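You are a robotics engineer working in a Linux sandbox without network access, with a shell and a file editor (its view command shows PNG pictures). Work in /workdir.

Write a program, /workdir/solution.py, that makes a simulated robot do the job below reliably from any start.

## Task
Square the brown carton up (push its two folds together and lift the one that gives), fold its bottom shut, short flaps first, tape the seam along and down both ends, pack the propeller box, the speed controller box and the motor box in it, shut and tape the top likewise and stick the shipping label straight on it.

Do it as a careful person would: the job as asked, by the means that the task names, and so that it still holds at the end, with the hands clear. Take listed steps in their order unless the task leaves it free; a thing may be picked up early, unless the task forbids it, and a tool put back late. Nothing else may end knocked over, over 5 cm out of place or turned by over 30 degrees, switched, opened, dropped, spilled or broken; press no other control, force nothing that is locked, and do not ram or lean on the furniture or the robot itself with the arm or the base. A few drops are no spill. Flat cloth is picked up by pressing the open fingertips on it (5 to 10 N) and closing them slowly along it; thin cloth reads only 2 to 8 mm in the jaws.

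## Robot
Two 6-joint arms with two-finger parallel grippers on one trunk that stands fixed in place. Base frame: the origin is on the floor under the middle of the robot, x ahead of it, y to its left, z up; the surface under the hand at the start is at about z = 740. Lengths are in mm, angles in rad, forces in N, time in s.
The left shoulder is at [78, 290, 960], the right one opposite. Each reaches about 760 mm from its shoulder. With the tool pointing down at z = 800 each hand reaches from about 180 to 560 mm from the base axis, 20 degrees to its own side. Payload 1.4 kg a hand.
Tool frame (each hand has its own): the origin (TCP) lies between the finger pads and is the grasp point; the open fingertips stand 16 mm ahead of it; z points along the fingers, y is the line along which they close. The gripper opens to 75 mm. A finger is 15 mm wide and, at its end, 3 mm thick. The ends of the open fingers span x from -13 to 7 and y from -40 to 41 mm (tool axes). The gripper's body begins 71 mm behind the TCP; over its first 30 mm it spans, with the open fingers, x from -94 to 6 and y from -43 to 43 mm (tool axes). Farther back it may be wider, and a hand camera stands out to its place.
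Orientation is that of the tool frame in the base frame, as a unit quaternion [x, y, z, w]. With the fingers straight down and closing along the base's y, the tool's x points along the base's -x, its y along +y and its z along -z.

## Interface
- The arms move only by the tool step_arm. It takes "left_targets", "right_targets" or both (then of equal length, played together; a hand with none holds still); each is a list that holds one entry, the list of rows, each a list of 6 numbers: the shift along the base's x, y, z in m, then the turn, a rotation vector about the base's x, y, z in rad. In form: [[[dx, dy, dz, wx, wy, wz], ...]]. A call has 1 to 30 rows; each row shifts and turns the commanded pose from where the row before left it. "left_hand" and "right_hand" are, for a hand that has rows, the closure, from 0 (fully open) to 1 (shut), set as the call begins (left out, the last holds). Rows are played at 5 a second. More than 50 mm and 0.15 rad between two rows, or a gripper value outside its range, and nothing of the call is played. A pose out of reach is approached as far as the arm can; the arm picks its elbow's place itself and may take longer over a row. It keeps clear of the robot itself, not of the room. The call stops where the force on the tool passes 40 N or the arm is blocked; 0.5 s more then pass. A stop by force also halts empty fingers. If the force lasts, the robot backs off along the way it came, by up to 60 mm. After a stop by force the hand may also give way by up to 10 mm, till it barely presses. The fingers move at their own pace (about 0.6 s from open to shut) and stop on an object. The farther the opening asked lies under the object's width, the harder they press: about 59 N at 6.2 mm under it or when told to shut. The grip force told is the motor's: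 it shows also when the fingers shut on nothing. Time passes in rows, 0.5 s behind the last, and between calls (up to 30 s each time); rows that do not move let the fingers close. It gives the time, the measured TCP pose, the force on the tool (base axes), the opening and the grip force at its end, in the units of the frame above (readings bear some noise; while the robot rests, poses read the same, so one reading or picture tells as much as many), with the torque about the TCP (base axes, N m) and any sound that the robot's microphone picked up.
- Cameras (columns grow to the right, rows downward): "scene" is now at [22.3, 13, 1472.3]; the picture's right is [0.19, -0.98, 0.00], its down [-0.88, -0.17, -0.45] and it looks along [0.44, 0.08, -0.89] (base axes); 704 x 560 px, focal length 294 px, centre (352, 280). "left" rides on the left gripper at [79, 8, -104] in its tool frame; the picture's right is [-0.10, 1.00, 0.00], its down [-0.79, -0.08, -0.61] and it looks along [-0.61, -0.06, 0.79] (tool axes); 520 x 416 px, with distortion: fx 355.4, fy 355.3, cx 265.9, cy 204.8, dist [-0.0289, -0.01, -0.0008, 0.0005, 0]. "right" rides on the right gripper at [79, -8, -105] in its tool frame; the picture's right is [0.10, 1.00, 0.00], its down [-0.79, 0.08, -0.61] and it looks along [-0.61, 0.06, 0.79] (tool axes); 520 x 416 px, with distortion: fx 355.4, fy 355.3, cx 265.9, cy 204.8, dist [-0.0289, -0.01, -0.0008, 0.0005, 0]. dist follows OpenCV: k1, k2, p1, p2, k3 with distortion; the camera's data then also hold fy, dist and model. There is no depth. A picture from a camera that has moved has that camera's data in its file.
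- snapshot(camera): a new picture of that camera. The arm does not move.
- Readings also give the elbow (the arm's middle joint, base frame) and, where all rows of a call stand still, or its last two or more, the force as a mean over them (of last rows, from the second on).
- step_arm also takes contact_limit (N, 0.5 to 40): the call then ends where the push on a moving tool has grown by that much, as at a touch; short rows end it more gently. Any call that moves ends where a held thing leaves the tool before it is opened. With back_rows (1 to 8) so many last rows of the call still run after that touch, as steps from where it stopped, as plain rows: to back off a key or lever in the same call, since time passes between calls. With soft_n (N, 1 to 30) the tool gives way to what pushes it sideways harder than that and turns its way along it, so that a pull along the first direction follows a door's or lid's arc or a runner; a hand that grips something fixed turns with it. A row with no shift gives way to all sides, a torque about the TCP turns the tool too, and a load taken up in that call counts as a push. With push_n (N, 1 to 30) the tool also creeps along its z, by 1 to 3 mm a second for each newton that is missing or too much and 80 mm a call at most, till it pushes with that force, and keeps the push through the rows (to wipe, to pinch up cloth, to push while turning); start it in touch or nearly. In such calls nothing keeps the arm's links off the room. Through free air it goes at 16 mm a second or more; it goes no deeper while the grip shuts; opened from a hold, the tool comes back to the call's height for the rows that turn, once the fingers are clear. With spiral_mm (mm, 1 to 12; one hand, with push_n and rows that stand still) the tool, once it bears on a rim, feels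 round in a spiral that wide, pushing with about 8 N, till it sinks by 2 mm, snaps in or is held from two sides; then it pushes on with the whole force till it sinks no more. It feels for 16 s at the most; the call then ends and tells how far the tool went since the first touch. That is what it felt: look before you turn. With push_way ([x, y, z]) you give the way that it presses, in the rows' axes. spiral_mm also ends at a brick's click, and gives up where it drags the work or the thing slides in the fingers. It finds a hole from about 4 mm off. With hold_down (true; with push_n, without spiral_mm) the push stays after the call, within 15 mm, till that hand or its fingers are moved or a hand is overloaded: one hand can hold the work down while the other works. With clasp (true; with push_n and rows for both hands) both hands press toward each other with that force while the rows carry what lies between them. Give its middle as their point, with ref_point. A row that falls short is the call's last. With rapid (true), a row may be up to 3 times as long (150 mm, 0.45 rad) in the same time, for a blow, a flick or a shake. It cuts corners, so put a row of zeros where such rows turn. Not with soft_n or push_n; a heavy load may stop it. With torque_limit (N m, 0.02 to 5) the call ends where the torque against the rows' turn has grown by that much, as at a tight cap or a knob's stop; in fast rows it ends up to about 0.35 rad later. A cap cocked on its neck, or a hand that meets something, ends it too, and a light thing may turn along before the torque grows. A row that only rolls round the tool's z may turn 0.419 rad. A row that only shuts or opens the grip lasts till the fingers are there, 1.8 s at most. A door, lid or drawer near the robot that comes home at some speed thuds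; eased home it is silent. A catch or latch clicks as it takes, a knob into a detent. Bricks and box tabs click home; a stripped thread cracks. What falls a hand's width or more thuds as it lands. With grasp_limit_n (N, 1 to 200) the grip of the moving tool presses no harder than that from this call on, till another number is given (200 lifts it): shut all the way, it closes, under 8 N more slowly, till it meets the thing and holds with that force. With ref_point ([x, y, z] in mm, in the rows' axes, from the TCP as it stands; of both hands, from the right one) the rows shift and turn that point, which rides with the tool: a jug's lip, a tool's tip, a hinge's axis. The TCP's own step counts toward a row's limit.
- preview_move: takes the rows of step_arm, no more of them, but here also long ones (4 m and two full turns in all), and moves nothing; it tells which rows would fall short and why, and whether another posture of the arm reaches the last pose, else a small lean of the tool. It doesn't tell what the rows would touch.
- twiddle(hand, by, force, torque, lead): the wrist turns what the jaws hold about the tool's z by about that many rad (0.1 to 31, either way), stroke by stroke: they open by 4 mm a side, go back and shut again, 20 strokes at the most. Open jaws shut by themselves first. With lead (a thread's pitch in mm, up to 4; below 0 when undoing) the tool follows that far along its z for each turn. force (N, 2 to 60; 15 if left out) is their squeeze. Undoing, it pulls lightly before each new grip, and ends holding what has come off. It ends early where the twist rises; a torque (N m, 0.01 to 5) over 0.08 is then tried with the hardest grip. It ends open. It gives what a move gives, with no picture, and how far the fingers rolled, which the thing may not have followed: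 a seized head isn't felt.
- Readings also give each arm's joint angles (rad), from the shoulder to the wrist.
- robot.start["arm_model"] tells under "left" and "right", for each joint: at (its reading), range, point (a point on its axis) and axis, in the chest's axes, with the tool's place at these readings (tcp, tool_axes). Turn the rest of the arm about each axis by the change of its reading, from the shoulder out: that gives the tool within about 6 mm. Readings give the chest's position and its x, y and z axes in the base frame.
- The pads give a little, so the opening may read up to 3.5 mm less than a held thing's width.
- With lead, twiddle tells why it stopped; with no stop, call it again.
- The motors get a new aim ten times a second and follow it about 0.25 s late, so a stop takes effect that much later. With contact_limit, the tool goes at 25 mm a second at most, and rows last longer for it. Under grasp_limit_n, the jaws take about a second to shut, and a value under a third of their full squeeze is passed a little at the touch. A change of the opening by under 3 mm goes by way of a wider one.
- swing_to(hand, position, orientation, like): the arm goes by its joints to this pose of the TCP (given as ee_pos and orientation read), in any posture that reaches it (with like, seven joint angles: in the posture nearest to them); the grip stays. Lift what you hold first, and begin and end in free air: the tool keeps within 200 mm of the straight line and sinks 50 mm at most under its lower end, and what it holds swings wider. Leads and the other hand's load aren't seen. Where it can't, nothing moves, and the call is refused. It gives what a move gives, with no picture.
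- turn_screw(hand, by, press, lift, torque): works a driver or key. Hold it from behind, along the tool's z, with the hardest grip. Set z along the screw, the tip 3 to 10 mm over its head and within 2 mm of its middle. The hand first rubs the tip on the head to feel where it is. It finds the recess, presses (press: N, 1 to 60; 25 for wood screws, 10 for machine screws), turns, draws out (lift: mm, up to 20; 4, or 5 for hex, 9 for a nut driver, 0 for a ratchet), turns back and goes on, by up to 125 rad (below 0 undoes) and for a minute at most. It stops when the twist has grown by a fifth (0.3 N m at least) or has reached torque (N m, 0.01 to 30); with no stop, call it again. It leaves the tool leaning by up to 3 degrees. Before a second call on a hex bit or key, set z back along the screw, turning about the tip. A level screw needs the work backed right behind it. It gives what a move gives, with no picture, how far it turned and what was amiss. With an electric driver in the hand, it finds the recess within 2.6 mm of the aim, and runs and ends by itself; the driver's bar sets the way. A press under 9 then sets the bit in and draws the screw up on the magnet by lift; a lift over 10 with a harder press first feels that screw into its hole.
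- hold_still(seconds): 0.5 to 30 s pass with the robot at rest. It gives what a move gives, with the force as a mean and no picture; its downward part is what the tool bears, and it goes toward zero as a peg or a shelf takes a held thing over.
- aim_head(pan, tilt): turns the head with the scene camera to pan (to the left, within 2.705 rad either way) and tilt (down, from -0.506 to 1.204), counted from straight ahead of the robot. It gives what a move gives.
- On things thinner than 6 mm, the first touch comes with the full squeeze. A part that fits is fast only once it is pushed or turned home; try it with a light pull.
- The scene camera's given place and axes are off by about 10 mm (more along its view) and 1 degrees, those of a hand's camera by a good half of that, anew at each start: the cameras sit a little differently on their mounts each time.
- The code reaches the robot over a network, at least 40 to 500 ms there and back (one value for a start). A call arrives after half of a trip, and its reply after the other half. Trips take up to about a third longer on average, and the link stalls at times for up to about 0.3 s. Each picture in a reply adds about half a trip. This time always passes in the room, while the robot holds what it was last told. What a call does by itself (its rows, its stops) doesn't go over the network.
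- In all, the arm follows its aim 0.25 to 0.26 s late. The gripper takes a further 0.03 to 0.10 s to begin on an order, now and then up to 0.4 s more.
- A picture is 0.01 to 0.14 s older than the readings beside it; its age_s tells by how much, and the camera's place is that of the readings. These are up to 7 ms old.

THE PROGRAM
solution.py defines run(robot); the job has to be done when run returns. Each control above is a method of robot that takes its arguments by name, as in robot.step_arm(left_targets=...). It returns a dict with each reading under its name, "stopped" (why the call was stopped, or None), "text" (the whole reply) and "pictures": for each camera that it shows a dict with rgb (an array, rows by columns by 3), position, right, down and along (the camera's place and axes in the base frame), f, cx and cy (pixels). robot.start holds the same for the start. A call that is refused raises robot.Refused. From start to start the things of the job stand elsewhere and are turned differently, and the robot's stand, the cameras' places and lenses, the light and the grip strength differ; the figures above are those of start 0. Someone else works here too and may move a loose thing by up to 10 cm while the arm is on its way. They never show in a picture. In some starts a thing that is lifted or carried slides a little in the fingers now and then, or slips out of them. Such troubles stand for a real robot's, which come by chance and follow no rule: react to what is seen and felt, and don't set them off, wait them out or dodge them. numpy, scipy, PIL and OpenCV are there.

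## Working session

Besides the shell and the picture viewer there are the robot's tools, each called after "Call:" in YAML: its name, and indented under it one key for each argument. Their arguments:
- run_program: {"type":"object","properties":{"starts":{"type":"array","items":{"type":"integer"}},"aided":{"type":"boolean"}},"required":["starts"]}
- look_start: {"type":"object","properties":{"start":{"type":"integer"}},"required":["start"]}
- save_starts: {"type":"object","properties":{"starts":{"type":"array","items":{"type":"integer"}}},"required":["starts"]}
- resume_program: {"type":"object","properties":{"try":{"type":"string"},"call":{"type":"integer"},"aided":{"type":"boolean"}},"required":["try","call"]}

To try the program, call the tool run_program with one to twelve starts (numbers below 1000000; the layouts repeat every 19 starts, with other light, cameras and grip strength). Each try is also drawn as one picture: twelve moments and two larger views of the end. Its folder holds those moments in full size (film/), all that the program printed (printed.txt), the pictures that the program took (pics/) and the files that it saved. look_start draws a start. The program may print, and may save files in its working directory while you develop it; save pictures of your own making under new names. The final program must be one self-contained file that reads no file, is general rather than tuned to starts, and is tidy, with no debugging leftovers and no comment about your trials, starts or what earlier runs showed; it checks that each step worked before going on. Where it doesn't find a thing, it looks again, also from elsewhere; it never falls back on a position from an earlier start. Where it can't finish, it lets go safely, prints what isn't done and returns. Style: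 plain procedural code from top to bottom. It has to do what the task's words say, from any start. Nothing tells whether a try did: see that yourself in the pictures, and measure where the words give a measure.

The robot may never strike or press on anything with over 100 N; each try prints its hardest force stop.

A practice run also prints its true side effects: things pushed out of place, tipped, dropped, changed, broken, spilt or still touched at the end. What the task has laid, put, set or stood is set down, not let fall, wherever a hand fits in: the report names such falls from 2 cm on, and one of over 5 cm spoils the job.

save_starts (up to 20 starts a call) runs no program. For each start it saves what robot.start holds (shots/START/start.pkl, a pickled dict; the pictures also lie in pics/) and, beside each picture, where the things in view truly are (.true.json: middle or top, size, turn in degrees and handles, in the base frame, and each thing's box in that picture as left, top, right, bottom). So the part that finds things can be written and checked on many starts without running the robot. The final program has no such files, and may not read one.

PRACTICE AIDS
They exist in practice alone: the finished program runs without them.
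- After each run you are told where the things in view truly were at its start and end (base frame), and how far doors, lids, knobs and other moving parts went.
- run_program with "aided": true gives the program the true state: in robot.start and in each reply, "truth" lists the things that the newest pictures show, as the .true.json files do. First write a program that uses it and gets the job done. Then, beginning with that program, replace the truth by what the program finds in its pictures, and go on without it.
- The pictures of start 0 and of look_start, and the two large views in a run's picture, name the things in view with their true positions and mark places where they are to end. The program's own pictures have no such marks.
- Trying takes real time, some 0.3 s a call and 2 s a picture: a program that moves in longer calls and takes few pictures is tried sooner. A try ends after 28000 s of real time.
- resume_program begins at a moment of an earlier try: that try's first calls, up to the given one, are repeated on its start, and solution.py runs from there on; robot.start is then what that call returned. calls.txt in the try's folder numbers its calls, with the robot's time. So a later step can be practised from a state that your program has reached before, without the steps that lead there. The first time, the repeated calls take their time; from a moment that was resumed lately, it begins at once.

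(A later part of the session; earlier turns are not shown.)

```bash
cd /workdir && cat src/i_handling.py src/j_carton.py
```

```text
# ------------------------------------------------------------------ picking and putting

def gun_grasp(pitch, roll):
    """The open fingers astride the handle, as near to the roll as their backs allow."""
    return Goal(np.array([-38 if roll else -54, -16.5, GUN_HEIGHT + 2]), tool(0, pitch, 0, roll), jaws=48.0)


def box_grasp(name, yaw, pitch, ahead=0, depth=18):
    """The open fingers astride a box, with the camera toward yaw and the tips so far ahead."""
    width, height = BOXES[name][1:]
    return Goal(Rz(yaw) @ [ahead, 0, TABLE + height - depth], tool(yaw, pitch, 0, 180), TIP,
                min(width + 20, 75.0), squeeze=BOX_SQUEEZE)


def holding(name, grasp):
    """A grasp, in the thing's own frame, shut on that thing."""
    tcp = grasp.p - grasp.R @ grasp.point
    if name in BOXES:
        spheres = body_of(solids_of(name, ZERO))
        width, mass, middle = BOXES[name][1], BOX_MASS, spheres[:, :3].mean(0)
    else:
        spheres = GUN_SPHERES + [0, 0, GUN_HEIGHT, 0]
        width, mass, middle = GUN_HANDLE, GUN_MASS, GUN_MIDDLE + GUN_HEIGHT * UP
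    spheres = np.c_[(spheres[:, :3] - tcp) @ grasp.R, spheres[:, 3]]
    return grasp._replace(jaws=0.0, cargo=Cargo(name, width, mass, (middle - tcp) @ grasp.R, spheres))


def box_yaws(name):
    return range(0, 360, 90 if BOXES[name][0] == BOXES[name][1] else 180)


def grasp_ease(name, hand, grasp, places):
    """The ease of taking a thing from each of some places, or of putting it there."""
    lifted = shifted(holding(name, grasp), 60 * UP, jaws=grasp.jaws)
    poses = [{hand: goal} for goal in (grasp, backed(grasp, 75), lifted)]
    return ease(poses, places, obstacles(name)) + 0.2


def check_hold(hand):
    cargo = world.arms[hand].goal.cargo
    if abs(opening(hand) + 1.5 - cargo.width) > 4.5:
        raise Trouble('the %s is not in the hand' % cargo.name)


def pick(name, hand, grasp):
    place = world.places[name]
    goal = placed(grasp, place)
    travel(rest=3, **{hand: backed(goal, 75)})
    seen = find(take(hand), name, place)
    if seen is not None and has_moved(seen, place, 90):
        world.places[name] = seen
        raise Trouble('the %s has moved' % name)
    move(rest=2, **{hand: goal})
    settle(hand)
    if norm(measured(hand).p - goal.p) > 6:
        raise Trouble('the fingers do not get round the ' + name)
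    grip(hand, 0.0, grasp.squeeze)
    held = placed(holding(name, grasp), place)
    if abs(opening(hand) + 1.5 - held.cargo.width) > 4.5:
        grip(hand, grasp.jaws)
        raise Trouble('the fingers have missed the ' + name)
    del world.places[name]
    move(**{hand: [held, shifted(held, 60 * UP)]})
    check_hold(hand)


def let_go(hand, goal, jaws):
    """Lower the cargo the last bit to a goal, until it rests, and open the fingers."""
    move(rest=2, **{hand: shifted(goal, 8 * UP)})
    settle(hand, within=3)
    check_hold(hand)
    move(step=4, **{hand: shifted(goal, force=-UP)})
    move(rest=2, **{hand: goal._replace(cargo=NOTHING)})
    grip(hand, jaws, goal.squeeze)


def put(name, hand, grasp, place):
    goal = placed(holding(name, grasp), place)
    travel(**{hand: shifted(goal, 60 * UP)})
    let_go(hand, goal, grasp.jaws)
    world.places[name] = place
    move(step=15, **{hand: backed(world.arms[hand].goal, 75)})


def spots_for(name):
    """The free places on the table that a thing could be put in."""
    if name in BOXES:
        spots = grid(range(220, 600, 35), range(-400, 300, 35), range(-180, 180, 30))
    else:
        spots = grid(range(300, 600, 25), range(-720, -400, 25), range(-30, 91, 10))
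    points = at_place(body_of(solids_of(name, ZERO))[:, :3], spots[:, None])
    spheres = np.insert(points, 3, 0, axis=-1)
    low, high = points.min(1), points.max(1)
    free = (low[:, 0] > world.front) & (high[:, 1] < 310) & (low[:, 1] > min(world.gun_home[1] - 290, -750))
    return spots[free][gaps(spheres[free], obstacles(name)).min(-1) > 25]


def relocate(name, spots, worth):
    """Move a thing to one of some spots: one that is easy and worth much, and near if possible."""
    seek(name)
    place, best = world.places[name], (0,)
    if name in BOXES:
        grasps = [box_grasp(name, yaw, pitch) for yaw in box_yaws(name) for pitch in (-30, -10, 10, 30)]
    else:
        grasps = [gun_grasp(pitch, roll) for pitch in (0, 15, 30, 45) for roll in (0, 180)]
    good = np.flatnonzero(worth > 0)
    good = good[np.argsort(norm(spots[good] - place, axis=1) / 2000 - worth[good])[:250]]
    spots, worth = spots[good], worth[good] * (1 - norm(spots[good] - place, axis=1) / 3000)
    for hand in HANDS:
        for grasp in grasps:
            first = grasp_ease(name, hand, grasp, place[None])[0]
            if first > 0.25 and len(spots):
                score = min(first, 1.5) * np.minimum(grasp_ease(name, hand, grasp, spots) - 0.25, 1) * worth
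                if score.max() > best[0]:
                    best = score.max(), hand, grasp, spots[score.argmax()]
    if not best[0]:
        return False
    hand, grasp, spot = best[1:]
    pick(name, hand, grasp)
    put(name, hand, grasp, spot)
    return True


def put_aside(name, room):
    """Move a thing out of some room; the gun goes where it can be taken up for taping."""
    spots = spots_for(name)
    low = room[room[:, 2] - room[:, 3] < TABLE + 90]
    apart = np.array([gaps(low, solids_of(name, spot)).min(initial=200) for spot in spots])
    if name in BOXES:
        return relocate(name, spots, np.clip((apart - 20) / 40, 0, 1))
    handy = np.clip(grasp_ease(name, 'right', TAPING_GRASP, spots) - 0.6, 0, 0.6)
    return relocate(name, spots, handy * np.clip((apart - 20) / 40, 0, 1) * (-spots[:, 1] - 400) / 150)


def make_room(room):
    """Put aside a thing that lies in some room, and tell whether there was one."""
    apart = {name: gaps(room, solids_of(name, world.places[name])).min() for name in loose_things()}
    blocking = [name for name in sorted(apart, key=apart.get) if apart[name] < 12]
    if blocking and not any(put_aside(name, room) for name in blocking + list(apart)):
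        raise Trouble('the %s is in the way' % blocking[0])
    return bool(blocking)


def withdraw():
    """Let go of the work, set down what is held, and draw the hands back."""
    for hand in HANDS:
        adopt(hand)
        goal = world.arms[hand].goal
        if goal.cargo.name and abs(opening(hand) + 1.5 - goal.cargo.width) > 4.5:
            goal = goal._replace(cargo=NOTHING)
        if not goal.cargo.name:
            move(rest=4, **{hand: goal._replace(jaws=min(opening(hand) + 12, 75.0))})
        goal = world.arms[hand].goal
        ways = [backed(goal, back, up) for back, up in ((50, 20), (25, 50), (0, 50), (20, 0), (0, 0))]
        move(**{hand: next(way for way in ways if solve(hand, way)[1] > 0 or way is ways[-1])})
    park()


# ------------------------------------------------------------------ moving the carton

def work(*poses, **options):
    """Move the hands through poses that are given about the carton's place."""
    move(**options, **{hand: [placed(pose[hand], pose.get('place', world.carton.place)) for pose in poses]
                       for hand in HANDS if hand in poses[0]})


def approach(pose):
    """Travel to a pose close to the carton, and check that the carton is still there."""
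    travel(**{hand: placed(pose[hand], world.carton.place) for hand in HANDS if hand in pose})
    make_sure_of_carton()


def hovering(pose, back, up=0):
    return {key: backed(value, back, up) if key in HANDS else value for key, value in pose.items()}


def lag(hand):
    """By how much a hand falls short of its goal, about the carton's place."""
    return Rz(-world.carton.place[2]) @ (world.arms[hand].goal.p - measured(hand).p)


def sliding_goal(hand, carton, style, out=0, squeeze=0):
    """Shut fingertips against a fold of the flat carton, or against an end wall of the square one."""
    inward, (pitch, lean) = SIDE[hand] * LEFT, style
    R = tool(0, pitch, SIDE[hand] * lean)
    if carton.wall < 60:
        reach = LENGTH / 2 + WIDTH / 2 * cos(carton.wall)
        height = TABLE + 2 + tip_depth(R, UP) + (hand == 'right') * WIDTH * sin(carton.wall - 2)
    else:
        reach = LENGTH / 2 + CARD
        height = carton_slabs(carton)[:4, :, 2].mean() - 15 * (carton.turns == INVERTED)
    return Goal(height * UP - (reach + tip_depth(R, LEFT) + out) * inward, R, TIP, 0.0, squeeze * inward)


def tilting_goal(hand, carton, style, share, out=0, squeeze=0, lift=0):
    """Open fingertips against an end wall, a share of the way through a quarter turn."""
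    inward = SIDE[hand] * LEFT
    walls = carton_slabs(carton._replace(place=ZERO, turns=carton.turns + share))[:4]
    offset = (-25, 0, 10) if carton.turns % 2 else (-12, 0, 18)
    p = walls.mean((0, 1)) + Ry(90 * share) @ offset + lift * UP - (LENGTH / 2 + CARD + out) * inward
    R = tool(0, style[0] - share * style[1], SIDE[hand] * 50, SIDE[hand] * 90)
    return Goal(p, R, HEEL, 52.0, squeeze * inward + 0.04 * lift * UP)


def clasp_goal(hand, carton, turn, style, share, out=0, squeeze=0, lift=0):
    if turn:
        return tilting_goal(hand, carton, style, share, out, squeeze, lift)
    return sliding_goal(hand, carton, style, out, squeeze)


def standing_off(hand, carton, turn, style, share):
    out, up = (12, 40) if carton.wall < 60 else (26, 10)
    return backed(clasp_goal(hand, carton, turn, style, share, out), 0, up)


def carrying(carton, turn=0):
    """The job of taking the carton between both hands to a place, maybe with a quarter turn."""
    if turn:
        styles = [(first, span) for span in (90, 76) for first in (56, 66, 46, 76, 36, 86, 96)]
    else:
        styles = [(pitch, lean) for lean in ((0, 20, -15) if carton.wall < 60 else (35, 50))
                  for pitch in (10, 30, -10, 50)]

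    def poses(hand, style):
        return ([{hand: clasp_goal(hand, carton, turn, style, share, squeeze=4), 'share': share}
                 for share in (0, 1, 1 / 3, 2 / 3)]
                + [{hand: standing_off(hand, carton, turn, style, share), 'share': share} for share in (0, 1)])
    body = [{'body': carton_body(carton._replace(turns=carton.turns + share * turn)), 'share': share}
            for share in (1, 2 / 3, 1 / 3, 0)[:3 + turn]]
    return [{style: poses(hand, style) for style in styles} for hand in HANDS] + [{None: body}]


def worth_of(carton, job, *later):
    """How good each place is for a job on the carton, and less so for the jobs after it."""
    easy = job_ease(job(carton), CARTON_PLACES)
    worth = np.where(easy > 0, 3 * np.minimum(easy, 1.2) + 0.3 * easy, -99)
    for next_job in later if (easy > 0).any() else ():
        worth[easy > 0] += np.clip(job_ease(next_job(carton), CARTON_PLACES[easy > 0]) - 0.3, 0, 0.9)
    return worth


def carry(turn, worth, job=None):
    """Take the carton, with a quarter turn or none, to a place of high worth, cleared for a job."""
    places, worth = CARTON_PLACES[worth > -9], worth[worth > -9]
    for _ in range(8):
        carton = world.carton
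        way = job_ease(carrying(carton, turn), places, carton.place) if len(places) else worth
        if not (way > 0).any():
            raise Trouble('there is no place for the carton')
        score = worth + 4 * np.minimum(way, 1) - 99 * (way <= 0) - norm(places - carton.place, axis=1) / 1000
        after = carton._replace(place=places[score.argmax()], turns=(carton.turns + turn) % 4)
        styles, room = best_styles(carrying(carton, turn), after.place, carton.place)
        if not make_room(np.vstack([room, best_styles(job(after), after.place)[1]]) if job else room):
            break
        survey()

    def pose(share, goal=clasp_goal, **options):
        both = {hand: goal(hand, carton, turn, style, share, **options) for hand, style in zip(HANDS, styles)}
        return {**both, 'place': carton.place + share * (after.place - carton.place)}

    squeeze, lift = (5, 10) if turn else (4 if world.packed else 2.2, 0)
    approach(pose(0, standing_off))
    work(pose(0, out=10), rest=2)
    settle(*HANDS, within=2 if carton.wall < 60 else 4)
    work(pose(0, squeeze=1), step=4, rest=2)
    work(pose(0, squeeze=squeeze), rest=2)
    if abs(lag('left')[1] - lag('right')[1]) > 16:
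        raise Trouble('the hands do not hold the carton')
    world.maybe = [after]
    work(*[pose(share, squeeze=squeeze, lift=lift) for share in np.linspace(0, 1, 10)[1:]], step=12, turn=3.5)
    work(pose(1, squeeze=squeeze, lift=-lift / 2), step=4, rest=2)
    world.carton, world.maybe = after, [carton]
    work(pose(1), pose(1, out=10), step=5)
    work(pose(1, standing_off))
    world.maybe = []
    park()
    world.maybe = [carton]
    survey()


def arrange(job, *later):
    """Bring the carton to where a job can be done and clear the way; gives the styles to do it in."""
    moves = 0
    for _ in range(10):
        parts, place = job(world.carton), world.carton.place
        easy = job_ease(parts, place[None])[0]
        if easy < 0.7 - 0.2 * moves:
            worth = worth_of(world.carton, job, *later)
            if easy < max(0.1, worth.max() / 4.5 - 0.25):
                carry(0, worth, job)
                moves = min(moves + 1, 3)
                continue
        styles, room = best_styles(parts, place)
        if not make_room(room):
            return styles
        survey()
    raise Trouble('there is no place for the carton')


def turn_ease(carton, places):
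    """The ease of the start and the end of a quarter turn, from each place to each."""
    ends = [rate([{style: [pose for pose in poses if pose['share'] == share] for style, poses in part.items()}
                  for part in carrying(carton, 1)], places) for share in (0, 1)]
    easy = np.min([np.minimum(first[:, :, None], last[:, None]).max(0) for first, last in zip(*ends)], 0)
    far = norm((places[:, None] - places) * [1, 1, 4], axis=2)
    return np.minimum(easy, 1.2) - np.maximum(far - 90, 0) / 150


def turn_to(turns, job, *later):
    """Roll the carton away from the robot by quarter turns, to end at a place for a job."""
    moves = 0
    for _ in range(10):
        if world.carton.turns == turns:
            return
        after = world.carton._replace(turns=(world.carton.turns + 1) % 4)
        if after.turns == turns:
            worth = np.maximum(worth_of(after, job, *later), 0) / 3
        else:
            worth = 1.5 * np.maximum(turn_ease(after, CARTON_PLACES).max(1), 0)
        easy = turn_ease(world.carton, np.vstack([world.carton.place, CARTON_PLACES]))[:, 1:]
        if easy[0].max() < max(0.1, min(0.7, easy.max() - 0.2) - 0.2 * moves):
            carry(0, np.where(easy > 0, 4 * easy + worth, -99).max(1)[1:])
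            moves += 1
        else:
            carry(1, np.where(easy[0] > 0, worth, -99))
            moves = 0
    raise Trouble('the carton does not stand as it should')


# ------------------------------------------------------------------ squaring

def fold_pose(carton, yaws, wall, push=0, down=(0, 0), out=0):
    """The left hand as a stop at the left fold, and the right one at the fold that rises."""
    left = np.array([0, LENGTH / 2 + WIDTH / 2 * cos(carton.wall), TABLE + CARD])
    right = left - (LENGTH + WIDTH * cos(wall)) * LEFT + WIDTH * sin(wall) * UP
    force = push * unit(left - right)
    return {'left': Goal(left + (4 + out) * LEFT - CARD * UP, tool(yaws[0], 0, -48), np.array([-3.0, 3, 16]),
                         0.0, -force[1] * LEFT - down[0] * UP),
            'right': Goal(right - out * LEFT, tool(yaws[1], 0, 45), np.array([-3.0, 6, 16]),
                          6.0, force - down[1] * UP),
            'body': carton_body(carton._replace(wall=wall), (left + right) / 2 * LEFT)}


def squaring(carton):
    def poses(key, yaw):
        way = [fold_pose(carton, (yaw, yaw), wall, push, (4, 0)) for wall, push in ((2, 10), (60, 6), (110, 5))]
        way.append(hovering(fold_pose(carton, (yaw, yaw), 2, out=8), 0, 25))
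        way.append(hovering(way[0], 60) if key == 'left' else fold_pose(carton, (yaw, yaw), 135, down=(0, 5)))
        return [{key: pose[key]} for pose in way]
    return [{yaw: poses(key, yaw) for yaw in yaws}
            for key, yaws in (('left', (15, 0, 28)), ('right', (0, -12, -22)), ('body', (0,)))]


def square_up():
    """Push the folds together, lift the right one and bend it well past square, as it springs back."""
    if world.carton.wall > 78:
        return
    yaws = arrange(squaring)
    carton = world.carton

    def pose(*args, **options):
        return fold_pose(carton, yaws, *args, **options)

    def shape(wall):
        shift = WIDTH / 2 * (cos(carton.wall) - cos(wall)) * LEFT
        return carton._replace(place=carton.place + Rz(carton.place[2]) @ shift, wall=wall)

    def press(walls, forces):
        work(*[{'right': pose(wall, down=(0, force))['right'], 'place': carton.place}
               for wall, force in zip(walls, forces)], rest=2)

    flat = carton.wall < 7
    wall = 2 if flat else carton.wall
    approach(hovering(pose(wall, out=8), 0, 25))
    work(pose(wall, out=8), step=5, rest=2)
    settle(*HANDS)
    work(pose(wall, 2, (1, flat)), step=3, rest=3)
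    work(pose(wall, 7, (4, 2 * flat)), rest=2)
    world.maybe = [shape(wall) for wall in range(15, 100, 15)]
    if flat:
        for push in range(8, 21, 2):
            work(pose(9, push, (4, 0)), step=4, rest=3)
            if lag('right')[2] < 8 or abs(lag('left')[1] - lag('right')[1]) > 20:
                break
    for wall, push in ((14, 12), (20, 9), (30, 7), (45, 6.5), (60, 6), (75, 5.5), (90, 5), (110, 5)):
        if wall > carton.wall:
            if abs(lag('left')[1] - lag('right')[1]) > 30 or abs(lag('right')[2]) > 25:
                raise Trouble('a hand has slipped off its fold')
            work(pose(wall, push, (4, 0)), step=6, rest=2)

    work(pose(114, 1, (2, 6)), step=8)
    work({'left': pose(114)['left']}, {'left': backed(pose(114)['left'], 60)})
    world.carton, world.maybe = shape(114), []
    park(left=5)
    world.maybe = [shape(wall) for wall in (60, 75, 90)]
    press(range(120, 139, 6), (6, 5.5, 5, 4.5))
    press(range(130, 76, -9), (3.5, 4, 4, 4, 3, 3))
    press([80], [0])
    move(right=backed(world.arms['right'].goal, 15, 15))
    world.carton = shape(88)
    survey()
    if world.carton.wall <= 78:
        raise Trouble('the carton has sprung back')


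# ------------------------------------------------------------------ folding the flaps

def upper_flaps(carton):
    """Which flaps are the upper ones: the two short ones by hand, and the near and the far long one."""
    if carton.turns == INVERTED:
        return {'left': 3, 'right': 1}, (0, 2)
    return {'left': 7, 'right': 5}, (6, 4)


def on_flap(carton, index, angle, radius):
    """The middle of a flap, so far from its hinge, and the direction in which it shuts."""
    flap = carton_slabs(with_flaps(carton, [index], angle)._replace(place=ZERO))[4 + index]
    return (flap[0] + flap[5]) / 2 + radius * unit(flap[2] - flap[0]), unit(flap[0] - flap[1])


def short_flap_goal(hand, carton, pitch, angle, push=1, out=0):
    p, shutting = on_flap(carton, upper_flaps(carton)[0][hand], angle, 55)
    R = tool(0, pitch, SIDE[hand] * 31, SIDE[hand] * 90)
    return Goal(p - (CARD / 2 + tip_depth(R, shutting) + out) * shutting, R, TIP, 0.0,
                push * min(3, 0.3 + angle / 40) * shutting)


def short_folding(carton):
    def pose(pitch, angle, **options):
        return {hand: short_flap_goal(hand, carton, pitch, angle, **options) for hand in HANDS}
    return [{pitch: [pose(pitch, 138), pose(pitch, 80), pose(pitch, 0), pose(pitch, 0, push=0, out=25),
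                     {'body': carton_body(carton)}] for pitch in (4, -6)}]


def fold_short_flaps():
    """Push both short flaps in at once, well past shut."""
    flaps = list(upper_flaps(world.carton)[0].values())
    if world.carton.flaps[flaps].min() > 62:
        return
    pitch = arrange(short_folding, long_folding)[0]
    carton, first = world.carton, world.carton.flaps[flaps].min()

    def pose(angle, **options):
        return {hand: short_flap_goal(hand, carton, pitch, max(angle, carton.flaps[flap] * (angle < 100)),
                                      **options) for hand, flap in zip(HANDS, flaps)}

    approach(pose(first, push=0, out=25))
    work(pose(first, push=0, out=10))
    world.maybe = [with_flaps(carton, flaps, angle) for angle in (40, 80)]
    for angles in np.array_split(np.arange(first, 140, 10) + (138 - first) % 10, 3):
        work(*[pose(angle) for angle in angles], step=6, rest=2)
    work(*[pose(angle, push=0) for angle in range(126, 65, -12)])
    work(pose(66, push=0, out=25))
    world.carton, world.maybe = with_flaps(carton, flaps, 81), [carton]
    survey()
    if world.carton.flaps[flaps].min() <= 62:
        raise Trouble('the short flaps do not stay down')


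def pinch_goal(carton, index, style, angle, down=0, jaws=0.0):
    """Fingers that come along a long flap from its end and lean with it."""
    hand, lean, roll = style
    p, shutting = on_flap(carton, index, angle, 50)
    R = tool(0, angle * np.sign(p[0]), SIDE[hand] * lean, SIDE[hand] * roll)
    return {hand: Goal(p - 85 * SIDE[hand] * LEFT, R, ZERO, jaws, -down * UP)}


def long_folding(carton):
    def poses(index, style):
        return [pinch_goal(carton, index, style, 72, 9), pinch_goal(carton, index, style, 0, 9),
                hovering(pinch_goal(carton, index, style, 0, jaws=34.0), 65),
                hovering(pinch_goal(carton, index, style, 42, jaws=24.0), 65)]
    styles = [('left', lean, 90) for lean in (74, 62)]
    return ([{style: poses(index, style) for style in styles} for index in upper_flaps(carton)[1]]
            + [{None: [{'body': carton_body(carton)}]}])


def bend_long_flaps():
    """Pinch each long flap and bend it in, so that one hand can then press both down."""
    for k, index in enumerate(upper_flaps(world.carton)[1]):
        if world.carton.flaps[index] > 27:
            continue
        style = arrange(lambda carton: long_folding(carton)[k:])[0]
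        carton, first = world.carton, max(world.carton.flaps[index], 0)

        def pose(*args, **options):
            return pinch_goal(carton, index, style, *args, **options)

        approach(hovering(pose(first, jaws=34.0), 65))
        work(pose(first, jaws=34.0), rest=2)
        grip(style[0], 0.0)
        world.maybe = [with_flaps(carton, [index], 36)]
        work(pose(first, 9))
        work(*[pose(angle, 9) for angle in np.linspace(first, 72, 10)[1:]], turn=2.3, rest=2)
        work(pose(62, 6), pose(52, 3), pose(42, 1), turn=3.5)
        grip(style[0], 24.0)
        work(hovering(pose(42, jaws=24.0), 65))
        world.carton, world.maybe = world.maybe[0], [carton]
        survey()
        if world.carton.flaps[index] <= 27:
            raise Trouble('a long flap does not stay bent')
```

```bash
cd /workdir && cat src/k_taping.py src/z_run.py; cat dev/x2.py dev/overlay.py dev/b.sh dev/x3.py
```

```text
# ------------------------------------------------------------------ taping

TAPING_GRASP = gun_grasp(15, 180)
GUN_UPRIGHT = np.array([[0, 0, -1], [0, -1, 0], [-1, 0, 0.0]])


def top_of(carton):
    return carton_slabs(carton)[:4, :, 2].max() + CARD / 2


def roller_goal(carton, along, height, tilt, push=0, down=0):
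    """The gun's roller so far along the seam and over the top, with its handle tilted ahead."""
    held = holding('tape gun', TAPING_GRASP)
    return held._replace(p=np.array([0, along, top_of(carton) + height]), R=Rx(-tilt) @ GUN_UPRIGHT @ held.R,
                         point=(GUN_ROLLER + GUN_HEIGHT * UP - held.p) @ held.R, force=push * LEFT - down * UP)


def straddle_goal(carton, angle, down=0, push=0):
    """The left fingers, one on each long flap, as those stand at an angle."""
    height = top_of(carton) + 7.5 * sin(42) + 55 * cos(angle) + CARD / 2 * (sin(angle) - 1)
    jaws = min(2 * (71.8 - 55 * sin(angle) + CARD / 2 * cos(angle)), 75)
    return Goal(np.array([0, 65, height]), tool(0, 0, -42, -90), TIP, jaws, push * LEFT - down * UP)


def steady_goal(carton, down=0, push=0):
    """The left fingers on the far edge of the top, out of the gun's way."""
    return Goal(np.array([58, 60, top_of(carton)]), tool(-140, 50), HEEL, 0.0, push * LEFT - down * UP)


def taping(carton):
    def pose(left, *roller):
        return {'left': left, 'right': roller_goal(carton, *roller)}
    first, second = straddle_goal(carton, 90, 11.5), steady_goal(carton, 11)
    return [{None: [pose(second, 117, -50, 56, -5.5), pose(first, -117, -50, -25, 5.5),
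                    pose(second, 150, -30, 45), pose(second, 117, -50, 32, -4),
                    pose(backed(straddle_goal(carton, 36), 0, 50), -145, 30, -15),
                    pose(first, -135, -50, -25), pose(first, -40, 10, 0, 1, 7),
                    pose(backed(second, 0, 40), -40, 10, 0, 1, 7), pose(second, 30, 10, 20, 1, 7),
                    pose(second, 88, 10, 50, 0, 7), {'body': carton_body(carton)}]}]


def ready_gun():
    """Lay the gun where it is out of the way and can be taken up for taping."""
    seek('tape gun')
    place = world.places['tape gun']
    if grasp_ease('tape gun', 'right', TAPING_GRASP, place[None])[0] < 0.5:
        if not put_aside('tape gun', carton_body(world.carton) + [*world.carton.place[:2], 0, 100]):
            raise Trouble('the tape gun cannot be taken up')
        seek('tape gun')


def run_tape():
    """Hold the long flaps down, and roll the tape up one end, along the seam and down the other."""
    carton = world.carton
    flaps = list(upper_flaps(carton)[1])

    def roll(*stops, **options):
        work(*[{'right': roller_goal(carton, *stop)} for stop in stops], **options)

    def hold(*goals, **options):
        work(*[{'left': goal} for goal in goals], **options)

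    def rips(count, where):
        if world.heard.count('rip') < count:
            raise Trouble('the tape has not stuck ' + where)
        world.heard = []

    first = max(carton.flaps[flaps].min(), 36)
    approach({'left': backed(straddle_goal(carton, first), 0, 50), 'right': roller_goal(carton, -145, 30, -15)})
    hold(backed(straddle_goal(carton, first), 0, 3), rest=2)
    for angle in (45, 55, 65, 75, 90):
        if angle > first or angle == 90:
            hold(straddle_goal(carton, angle, 11.5 * sin(angle)), step=6, rest=2)
    world.maybe = [with_flaps(carton, flaps, 90)]
    if abs(lag('left')[2]) > 10:
        raise Trouble('the long flaps do not lie shut')

    world.heard = []
    roll((-135, -50, -25), step=12, rest=3)
    settle('right')
    roll((-118, -50, -25), step=5)
    work(*[{'left': straddle_goal(carton, 90, 11.5, push), 'right': roller_goal(carton, -117, -50, -25, press)}
           for push, press in ((0, 2), (-2.5, 5.5))], rest=3)
    roll((-117, -6, -25, 5.5), step=5, rest=2)
    work({'left': straddle_goal(carton, 90, 11.5), 'right': roller_goal(carton, -117, -6, -25, 1)})
    roll((-117, 4, -22), (-112, 12, -18), (-96, 12, -12), step=4, rest=2)
    settle('right')
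    roll((-96, 10, -12, 0.5, 2), (-96, 10, -12, 1, 7), rest=3)
    roll((-70, 10, -5, 1, 7), (-40, 10, 0, 1, 7), step=5, rest=2)
    rips(1, 'at the start')

    hold(straddle_goal(carton, 90), rest=2)
    hold(backed(straddle_goal(carton, 90), 30, 25), step=6)
    world.carton, world.maybe = world.maybe[0], [carton]
    travel(left=placed(backed(steady_goal(carton), 0, 40), carton.place))
    hold(backed(steady_goal(carton), 0, 1), step=8, rest=2)
    hold(steady_goal(carton, 11), rest=2)
    roll((-10, 10, 8, 1, 7), (30, 10, 20, 1, 7), (60, 10, 35, 1, 7), (88, 10, 50, 0, 7), step=5, turn=3, rest=2)

    world.arms['right'].trim = np.zeros(6)
    roll((92, 10, 52, 0, 1), (112, 14, 55), (123, 6, 56), (121, -10, 56), step=4, rest=2)
    settle('right')
    work(*[{'left': steady_goal(carton, 11, push), 'right': roller_goal(carton, 117, -10, 56, press, 0.5)}
           for push, press in ((0, -2), (2.5, -5.5))], rest=3)
    roll((117, -50, 56, -5.5, 0.5), step=4, rest=2)
    for tilt in (48, 40, 32, 26):
        if 'snap' not in world.heard:
            roll((117, -50, tilt, -4), turn=2.3, rest=2)
    work({'left': steady_goal(carton, 11), 'right': roller_goal(carton, 121, -50, 38)})
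    roll((150, -30, 45), (150, 50, 40), step=8)
    hold(steady_goal(carton), backed(steady_goal(carton), 20, 40), step=8)
    if 'snap' not in world.heard:
        raise Trouble('the tape has not been cut')


def tape_seam():
    if not world.arms['right'].goal.cargo.name:
        ready_gun()
        arrange(taping)
        seek('tape gun')
        world.gun_rest = world.places['tape gun']
        pick('tape gun', 'right', TAPING_GRASP)
    run_tape()
    put('tape gun', 'right', TAPING_GRASP, world.gun_rest)
    survey()


def return_gun():
    seek('tape gun')
    if has_moved(world.places['tape gun'], world.gun_home):
        if not relocate('tape gun', world.gun_home[None], np.ones(1)):
            raise Trouble('the tape gun cannot be put back')
        seek('tape gun')
        if norm(world.places['tape gun'][:2] - world.gun_home[:2]) > 25:
            raise Trouble('the tape gun is not where it was')


# ------------------------------------------------------------------ packing

# For each box, in the order of packing: its middle across and along the carton, how far ahead of
# it and how deep the fingertips hold it, and the hand's pitch and lean. The hand with its camera
# is nearly as long as the carton, which leaves little choice.
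STOWAGE = {'propeller box': (36, 0, 22, 16, 12, 12),
           'speed controller box': (-24, 60, -16, 14, 18, -4),
           'motor box': (-24, -16, 13, 12, 1, -4)}


def stowing_grasp(name, yaw):
    ahead, depth, pitch = STOWAGE[name][2:5]
    return box_grasp(name, yaw, pitch, ahead, depth)


def stow_goal(name, style, height=0):
    """A box in the hand, so high over its place in the carton."""
    across, along, _, _, _, lean = STOWAGE[name]
    end, side = style[1:]
    held = holding(name, stowing_grasp(name, 0))
    R = Ry(-side * lean) @ Rz(90 * end)
    floor = TABLE + 2 * CARD + BOXES[name][1] / 2 * abs(sin(lean))
    p = [side * across, end * along, floor] + R @ (held.p - TABLE * UP)
    p[0] -= side * across * min(height / 160, 1)
    return held._replace(p=p + height * UP, R=R @ held.R)


def packing(carton):
    styles = [(hand, end, side) for hand in HANDS for end in (1, -1) for side in (1, -1)
              if world.stowage in (None, (end, side))]
    names = [name for name in STOWAGE if name not in world.packed]
    return [{style: [{style[0]: stow_goal(name, style, height)} for name in names for height in (0, 180)]
             for style in styles}, {None: [{'body': carton_body(carton)}]}]


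def pack_box(name):
    style = arrange(packing, short_folding)[0]
    hand = style[0]
    grasps = [stowing_grasp(name, yaw) for yaw in box_yaws(name)]

    def eases(places):
        return np.array([grasp_ease(name, hand, grasp, places) for grasp in grasps])

    seek(name)
    if eases(world.places[name][None]).max() < 0.4:
        spots = spots_for(name)
        if not relocate(name, spots, np.clip(eases(spots).max(0) - 0.6, 0, 0.7)):
            raise Trouble('the %s is out of reach' % name)
        seek(name)
    grasp = grasps[eases(world.places[name][None]).argmax()]
    pick(name, hand, grasp)

    approach({hand: stow_goal(name, style, 180)})
    settle(hand, within=3)
    work(*[{hand: stow_goal(name, style, height)} for height in (160, 40)], step=12)
    goal = placed(stow_goal(name, style), world.carton.place)
    let_go(hand, goal, BOXES[name][1] + 8)
    world.packed, world.stowage = world.packed + [name], style[1:]
    work(*[{hand: stow_goal(name, style, height)._replace(jaws=BOXES[name][1] + 8, cargo=NOTHING)}
           for height in (40, 160, 180)], step=15)
    survey()


def pack():
    for name in STOWAGE:
        if name not in world.packed:
            pack_box(name)


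# ------------------------------------------------------------------ labelling

def label_goal(style, height=2, jaws=0.0):
    """The fingers at the label's near end, in a frame that lies at that end and runs along it."""
    yaw, pitch, roll = style
    return Goal(np.array([16.0, 0, height]), tool(yaw, pitch, 0, roll), TIP, jaws)


def with_label(goal):
    spheres = np.array([[ahead, 0, 0] for ahead in (25, 60)]) @ goal.R + TIP
    return goal._replace(cargo=Cargo('label', 0.0, 0.0, ZERO, np.c_[spheres, [30, 30]]))


def peeling(style):
    """Up to the label, round its end, and up and back with it; about the feeder's place."""
    goal = shifted(label_goal(style, jaws=30.0), LABEL_END)
    return [shifted(goal, [-45, 0, 50]), shifted(goal, [-34, 0, 0]), goal] + [
        shifted(goal, by, jaws=0.0) for by in ([-4, 0, 13], [-14, 0, 38], [-29, 0, 68], [-45, 0, 105])]


def label_place(hand, side):
    """Where the label's near end is to lie: lengthwise on the top, beside the seam."""
    return np.array([side * 33, -SIDE[hand] * 50, SIDE[hand] * 90])


def laying_pose(carton, style, height=6):
    hand, grasp, side, _ = style
    return {hand: placed(with_label(label_goal(grasp, top_of(carton) + height)), label_place(hand, side))}


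def pressing_pose(carton, style, along, across=0, height=0, down=0):
    hand, _, side, (yaw, pitch) = style
    R = tool(yaw, pitch)
    goal = Goal(np.array([along, across, top_of(carton) + tip_depth(R, UP) + height]), R, TIP, 0.0, -down * UP)
    return {OTHER[hand]: placed(goal, label_place(hand, side))}


def labelling(carton):
    grasps = [(hand, (yaw, pitch, roll)) for hand in HANDS for yaw in (0, -25, 25) for pitch in (60, 48)
              for roll in (90, -90)]
    eases = [ease([{hand: goal} for goal in peeling(grasp)], world.places['label feeder'][None],
                  obstacles('label feeder', 'carton'))[0] for hand, grasp in grasps]
    scores = [min(easy, 1) - abs(grasp[0]) / 100 - (60 - grasp[1]) / 50
              for easy, (hand, grasp) in zip(eases, grasps)]
    grasps = [grasps[i] for i in np.argsort(scores)[::-1][:3] if scores[i] > max(scores) - 0.35]
    styles = [(hand, grasp, side, press) for hand, grasp in grasps for side in (1, -1)
              for press in ((150, 25), (-150, 25), (-100, 25), (100, 25))]
    return [{style: [{**laying_pose(carton, style), **pressing_pose(carton, style, 76, down=5)},
                     laying_pose(carton, style, 80), pressing_pose(carton, style, 10, height=40),
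                     hovering(laying_pose(carton, style), 70)] for style in styles},
            {None: [{'body': carton_body(carton)}]}]


def stick_label():
    style = arrange(labelling)[0]
    carton, (hand, grasp) = world.carton, style[:2]
    seek('label feeder')
    way = [placed(goal, world.places['label feeder']) for goal in peeling(grasp)]
    travel(**{hand: way[0]})
    move(rest=2, **{hand: way[1]})
    settle(hand)
    move(step=8, rest=3, **{hand: way[2]})
    grip(hand, 0.0)
    move(step=5, **{hand: way[3:-1] + [with_label(way[-1])]})

    approach(laying_pose(carton, style, 80))
    work(laying_pose(carton, style, 40), rest=2)
    settle(hand)
    work(laying_pose(carton, style), step=5, rest=2)
    travel(**{OTHER[hand]: placed(pressing_pose(carton, style, 76, height=40)[OTHER[hand]], carton.place)})
    work(pressing_pose(carton, style, 76), step=8, rest=2)
    work(pressing_pose(carton, style, 76, down=5), rest=3)
    goal = world.arms[hand].goal._replace(jaws=15.0, cargo=NOTHING)
    back = Rz(carton.place[2]) @ (-SIDE[hand] * LEFT)
    move(rest=3, **{hand: shifted(goal, 6 * UP)})
    move(step=5, **{hand: [shifted(goal, 6 * UP + 25 * back), shifted(goal, 40 * UP + 60 * back)]})
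    park(**{hand: 5 if hand == 'left' else 30})
    work(pressing_pose(carton, style, 76), pressing_pose(carton, style, 76, height=12))
    for along, across in ((45, 0), (88, -18), (88, 18), (12, -18), (12, 18)):
        work(*[pressing_pose(carton, style, along, across, height, down)
               for height, down in ((12, 0), (0, 0), (0, 5), (0, 5), (0, 5), (0, 0), (12, 0))], step=8)
    work(pressing_pose(carton, style, 12, 18, 50))
    survey()


# ------------------------------------------------------------------ the job

def invert():
    turn_to(INVERTED, short_folding, long_folding)


def set_upright():
    turn_to(UPRIGHT, packing, short_folding)


STEPS = (('find the things', take_stock),
         ('square the carton up', square_up),
         ('stand it on its head', invert),
         ('fold the short bottom flaps', fold_short_flaps),
         ('fold the long bottom flaps', bend_long_flaps),
         ('tape the bottom', tape_seam),
         ('turn it upright', set_upright),
         ('pack the boxes', pack),
         ('fold the short top flaps', fold_short_flaps),
         ('fold the long top flaps', bend_long_flaps),
         ('tape the top', tape_seam),
         ('stick the label on', stick_label),
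         ('put the tape gun back', return_gun))


def attempt(name, step):
    """Do a step; after a trouble, draw back, look again and go on from what is seen."""
    for tries in range(5):
        try:
            if tries:
                withdraw()
                if step != take_stock:
                    survey()
            step()
            return True
        except (Trouble, world.robot.Refused) as trouble:
            print('%s: %s' % (name, trouble))
    return False


def start(robot):
    world.places, world.carton, world.maybe = {}, None, []
    world.head_errors, world.packed, world.stowage = np.zeros(6), [], None
    start_arms(robot)


def run(robot):
    start(robot)
    for k, (name, step) in enumerate(STEPS):
        if not attempt(name, step):
            print('Not done: ' + ', '.join(name for name, _ in STEPS[k:]))
            break
    withdraw()


def fmt(c): return 'T%d %s wall %.0f flaps %s' % (c.turns, np.round(c.place, 1), c.wall, np.round(c.flaps).astype(int))
def print(*a): log('PRINT', *a)
_survey = survey
def survey():
    _survey(); log('%4d    SEEN' % dev.n, fmt(world.carton), 'q', np.array(world.quality))
    if dev.dry: return
    c, known, res = true_carton(dev.truth_carton, world.carton)
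    if c: log('        TRUE', fmt(c), 'known', ''.join('01'[int(k)] for k in known), 'res %.1f' % res, 'err', world.carton.place - c.place)
_take2 = take
def take(camera):
    v = _take2(camera)
    if camera == 'scene': dev.truth_carton = dev.seen
    return v
_find = find
def find(view, name, near=None):
    p = _find(view, name, near); t = true_place(name) if {'tape gun': 'red tape gun', 'leaflet': 'carton leaflet'}.get(name, name) in dev.seen else None
    if not dev.dry and (sys._getframe(1).f_code.co_name != 'survey' or p is None or (t is not None and has_moved(p, t, 90))):
        log('%4d    FIND' % dev.n, view.camera, name, p, 'q %.2f' % np.ravel(world.quality)[0], 'err', None if p is None or t is None else np.r_[(p - t)[:2], wrap(p[2] - t[2])])
    return p
def traced(name):
    f = globals()[name]
    def g(*a, **k):
        log('%4d  >> %s' % (dev.n, name), *[x.__name__ if callable(x) else x for x in a if isinstance(x, (str, int)) or callable(x) or (isinstance(x, np.ndarray) and x.shape == (3,))])
        r = f(*a, **k)
        if r is not None: log('      << %s' % name, r)
        return r
    globals()[name] = g
for _n in ('arrange', 'carry', 'pick', 'put', 'relocate', 'put_aside', 'withdraw', 'run_tape'): traced(_n)
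_job_ease = job_ease
def job_ease(job, places, start=None):
    e = _job_ease(job, places, start); log('      ease max %.2f at %s, n>0.7: %d of %d' % (e.max(), places[e.argmax()], (e > .7).sum(), len(e))); return e
def checkpoint(k):
    if dev.dry: return
    world.reply = world.robot.hold_still(seconds=0.5); os.makedirs('ckpt', exist_ok=True)
    pickle.dump({'world': plain(world), 'k': k, 'truth': dev.truth}, open('ckpt/%02d_%04d_%.1f.pkl' % (k, dev.n, world.reply['time']), 'wb'))
    log('CHECKPOINT step %d call %d' % (k, dev.n))
def restore(path, robot):
    d = pickle.load(open(path, 'rb')); vars(world).update(vars(unplain(d['world']))); world.robot = robot; dev.truth = d['truth']; dev.n = int(os.path.basename(path).split('_')[1])
    log('RESUMED', path); return d['k']
def run(robot):
    import glob
    robot = Recorder(robot); world.arms = {}; first = 0
    try:
        if dev.dry: first = restore(dev.dry, robot)
        elif robot.start['time'] > 1:
            def miss(p): r = pickle.load(open(p, 'rb'))['world']['reply']; return sum(np.abs(np.array(r[h + '_joint angles']) - robot.start[h + '_joint angles']).sum() for h in HANDS) + abs(r['time'] - robot.start['time']) / 100
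            paths = [p for p in glob.glob('/workdir/runs/*/ckpt/*.pkl') if abs(float(p[:-4].split('_')[-1]) - robot.start['time']) < 3]
            first = restore(min(sorted(paths)[::-1], key=miss), robot)
        else: dev.truth = {t['name']: t for t in robot.start.get('truth', [])}; start(robot)
        for k, (name, step) in list(enumerate(STEPS))[first:]:
            if k > first: checkpoint(k)
            if k >= STOP: break
            log('STEP', k, name, 'cpu %.0f' % _time.process_time())
            if not attempt(name, step): log('GAVE UP', name); withdraw(); break
        else: withdraw(); log('ALL DONE')
    except Exception: log(traceback.format_exc())
    log('END time %.0f calls %d cpu %.0f' % (world.reply['time'], dev.n, _time.process_time()))
    if not dev.dry: dump()

# ================================================================== DEV OVERLAY
import pickle, os, traceback, time as _time, copy, sys
np.set_printoptions(precision=1, suppress=True, linewidth=200)
_out = open('out.txt', 'w')
def log(*a): _out.write(' '.join(map(str, a)) + '\n'); _out.flush()
dev = SimpleNamespace(n=0, truth={}, seen={}, log=[], views=0, dry=False)
class Recorder:
    def __init__(s, robot): s.robot = robot; s.start = robot.start; s.Refused = robot.Refused
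    def __getattr__(s, name):
        def call(**kw):
            r = getattr(s.robot, name)(**kw); dev.n += 1
            if name == 'snapshot': dev.seen = {t['name']: t for t in r.get('truth', [])}; dev.truth.update(dev.seen)
            if r.get('heard'): log('      HEARD', r['heard'])
            for l in r.get('text', '').split('\n'):
                if 'out of reach' in l or 'leant' in l or l.startswith('stopped'): log('      !!', l.replace('out of reach, approached as far as the arm can', '')[:160])
            dev.log.append((dev.n, name, kw, {k: v for k, v in r.items() if k != 'pictures'}, {h: (a.sent.copy(), a.wanted.copy(), a.drift.copy(), a.trim.copy(), a.goal.cargo.name) for h, a in world.arms.items()}))
            return r
        return call
def plain(x):
    if isinstance(x, tuple) and hasattr(x, '_fields'): return {'_t': type(x).__name__, **{k: plain(v) for k, v in x._asdict().items()}}
    if isinstance(x, SimpleNamespace): return {'_t': 'SimpleNamespace', **{k: plain(v) for k, v in vars(x).items() if k not in ('robot',)}}
    if isinstance(x, dict): return {k: plain(v) for k, v in x.items() if k not in ('pictures',)}
    if isinstance(x, list): return [plain(v) for v in x]
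    return x
def unplain(x):
    if isinstance(x, list): return [unplain(v) for v in x]
    if isinstance(x, dict):
        d = {k: unplain(v) for k, v in x.items() if k != '_t'}
        return globals()[x['_t']](**d) if '_t' in x else d
    return x
_take = take
def take(camera):
    v = _take(camera); os.makedirs('views', exist_ok=True); dev.views += 1; v.n = dev.n
    if not dev.dry:
        d = {k: x for k, x in vars(v).items() if k in ('camera', 'read_p', 'read_R', 'f', 'centre', 'dist', 'arms', 'q', 'load', 'p', 'R', 'n')}
        pickle.dump({'view': d, 'png': cv2.imencode('.png', v.rgb)[1], 'truth': dev.seen, 'world': plain(world)}, open('views/%04d_%s.pkl' % (dev.n, camera), 'wb'))
    return v
def felt(h):
    a = world.arms[h]; q = readings(h); links = chain(h, q)
    t = STIFFNESS * (a.sent - q - a.trim - FRICTION[h] * a.drift) - outer_torques(links, a.goal._replace(force=ZERO))
    A = np.array([torques(links, links[0] + links[1] @ a.goal.point, e) for e in np.eye(3)]).T; w = 1 / np.array([.3, 1.2, 1.2, .2, .2, .2])
    return np.linalg.lstsq(A * w[:, None], t * w, rcond=None)[0]
_play = play
def play(paths, goals, rest):
    try: _play(paths, goals, rest)
    finally:
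        f = sys._getframe(1)
        while f.f_code.co_name in ('move', 'run', 'travel', 'grip', '<lambda>') and f.f_back: f = f.f_back
        for h in paths:
            g, m = goals[h], measured(h)
            log('%4d %4.0f %s' % (dev.n, world.reply['time'], f.f_code.co_name[:12]), h[0], g.p.round(0), 'e', m.p - g.p, rotvec(m.R @ g.R.T) / DEG, 'F', felt(h), 'w%.0f' % opening(h))
def dump(): pickle.dump(dev.log, open('log.pkl', 'wb'))
def true_place(name):
    t = dev.truth.get({'tape gun': 'red tape gun', 'leaflet': 'carton leaflet'}.get(name, name))
    if not t: return None
    p = np.array([*t['centre'][:2], t['yaw']], float)
    if name in ('label feeder', 'leaflet'): p[2] = wrap(p[2] + 90)
    if name == 'leaflet': p[:2] -= (Rz(p[2]) @ [96.5, 0, 0])[:2]
    return p
WALLS = ('front', 'right', 'back', 'left')
PARTS = [w + ' wall' for w in WALLS] + [w + ' ' + e + ' flap' for e in ('bottom', 'top') for w in WALLS]
def true_carton(truth, guess):
    idx, cs, wall, flaps, known = [], [], guess.wall, np.array(guess.flaps, float), np.zeros(8, bool)
    for i, n in enumerate(PARTS):
        t = truth.get('brown carton' + (' ' + n if i else ''))
        if t:
            idx.append(i); cs.append(t['centre'])
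            if i > 3: flaps[i - 4] = t['now']; known[i - 4] = True
            elif i: wall = 180 - t['now'] if i == 2 else t['now']
    if len(idx) < 2: return None, known, 0
    c = guess._replace(wall=wall, flaps=flaps); s = carton_slabs(c._replace(place=np.zeros(3))).mean(1)[idx]
    r = least_squares(lambda x: (at_place(s, x) - cs).ravel(), np.array(guess.place, float))
    return c._replace(place=r.x), known, np.abs(r.fun).max()
#!/bin/bash
# b.sh STOP [extra.py] : dev build that stops before step STOP
echo "STOP = ${1:-99}" > /tmp/stop.py; /workdir/dev/build.sh /tmp/stop.py dev/x2.py $2

def peek(tag=''):
    take('scene'); c = true_carton(dev.seen, world.carton)[0]; log('      PEEK', tag, fmt(c) if c else None, 'feeder', true_place('label feeder'))
def exp():
    c = world.carton; peek()
    def g(hand, pitch, h=0, down=0, jaws=0.0):
        return Goal(np.array([0, -SIDE[hand] * 135, TABLE + 9 + h]), tool(0, pitch, 0, 180), HEEL, jaws, -down * UP)
    def pose(place, *a, **k): return {**{h: g(h, *a, **k) for h in HANDS}, 'place': place}
    p0 = c.place
    for pitch, N, d in ((25, 3, (-40, 10, 10)), (25, 6, (30, -10, -15))):
        p1 = p0 + d
        travel(**{h: placed(g(h, pitch, 40), p0) for h in HANDS}); work(pose(p0, pitch), rest=2); work(pose(p0, pitch, 0, N), rest=2)
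        work(*[pose(p0 + t * np.array(d), pitch, 0, N) for t in np.linspace(0, 1, 5)[1:]], step=8, rest=2)
        work(pose(p1, pitch), pose(p1, pitch, 40)); park(); peek('wanted %s' % (d,)); survey(); p0 = world.carton.place
    f0 = world.places['label feeder']
    def f(place, h=0, down=0): return placed(Goal(np.array([32, 0, TABLE + 75 + h]), tool(0, 25, 0, 180), HEEL, 70.0, -down * UP), place)
    for N, d in ((8, (-30, 80, 10)), (14, (-30, 40, -10))):
        f1 = f0 + d
        travel(left=f(f0, 40)); move(left=f(f0), rest=2); move(left=f(f0, 0, N), rest=2)
        move(left=[f(f0 + t * np.array(d), 0, N) for t in np.linspace(0, 1, 5)[1:]], step=8, rest=2)
        move(left=[f(f1), f(f1, 40)]); park(); peek('wanted %s' % (d,)); seek('label feeder'); f0 = world.places['label feeder']
STEPS = STEPS[:1] + (('exp', exp),)
```

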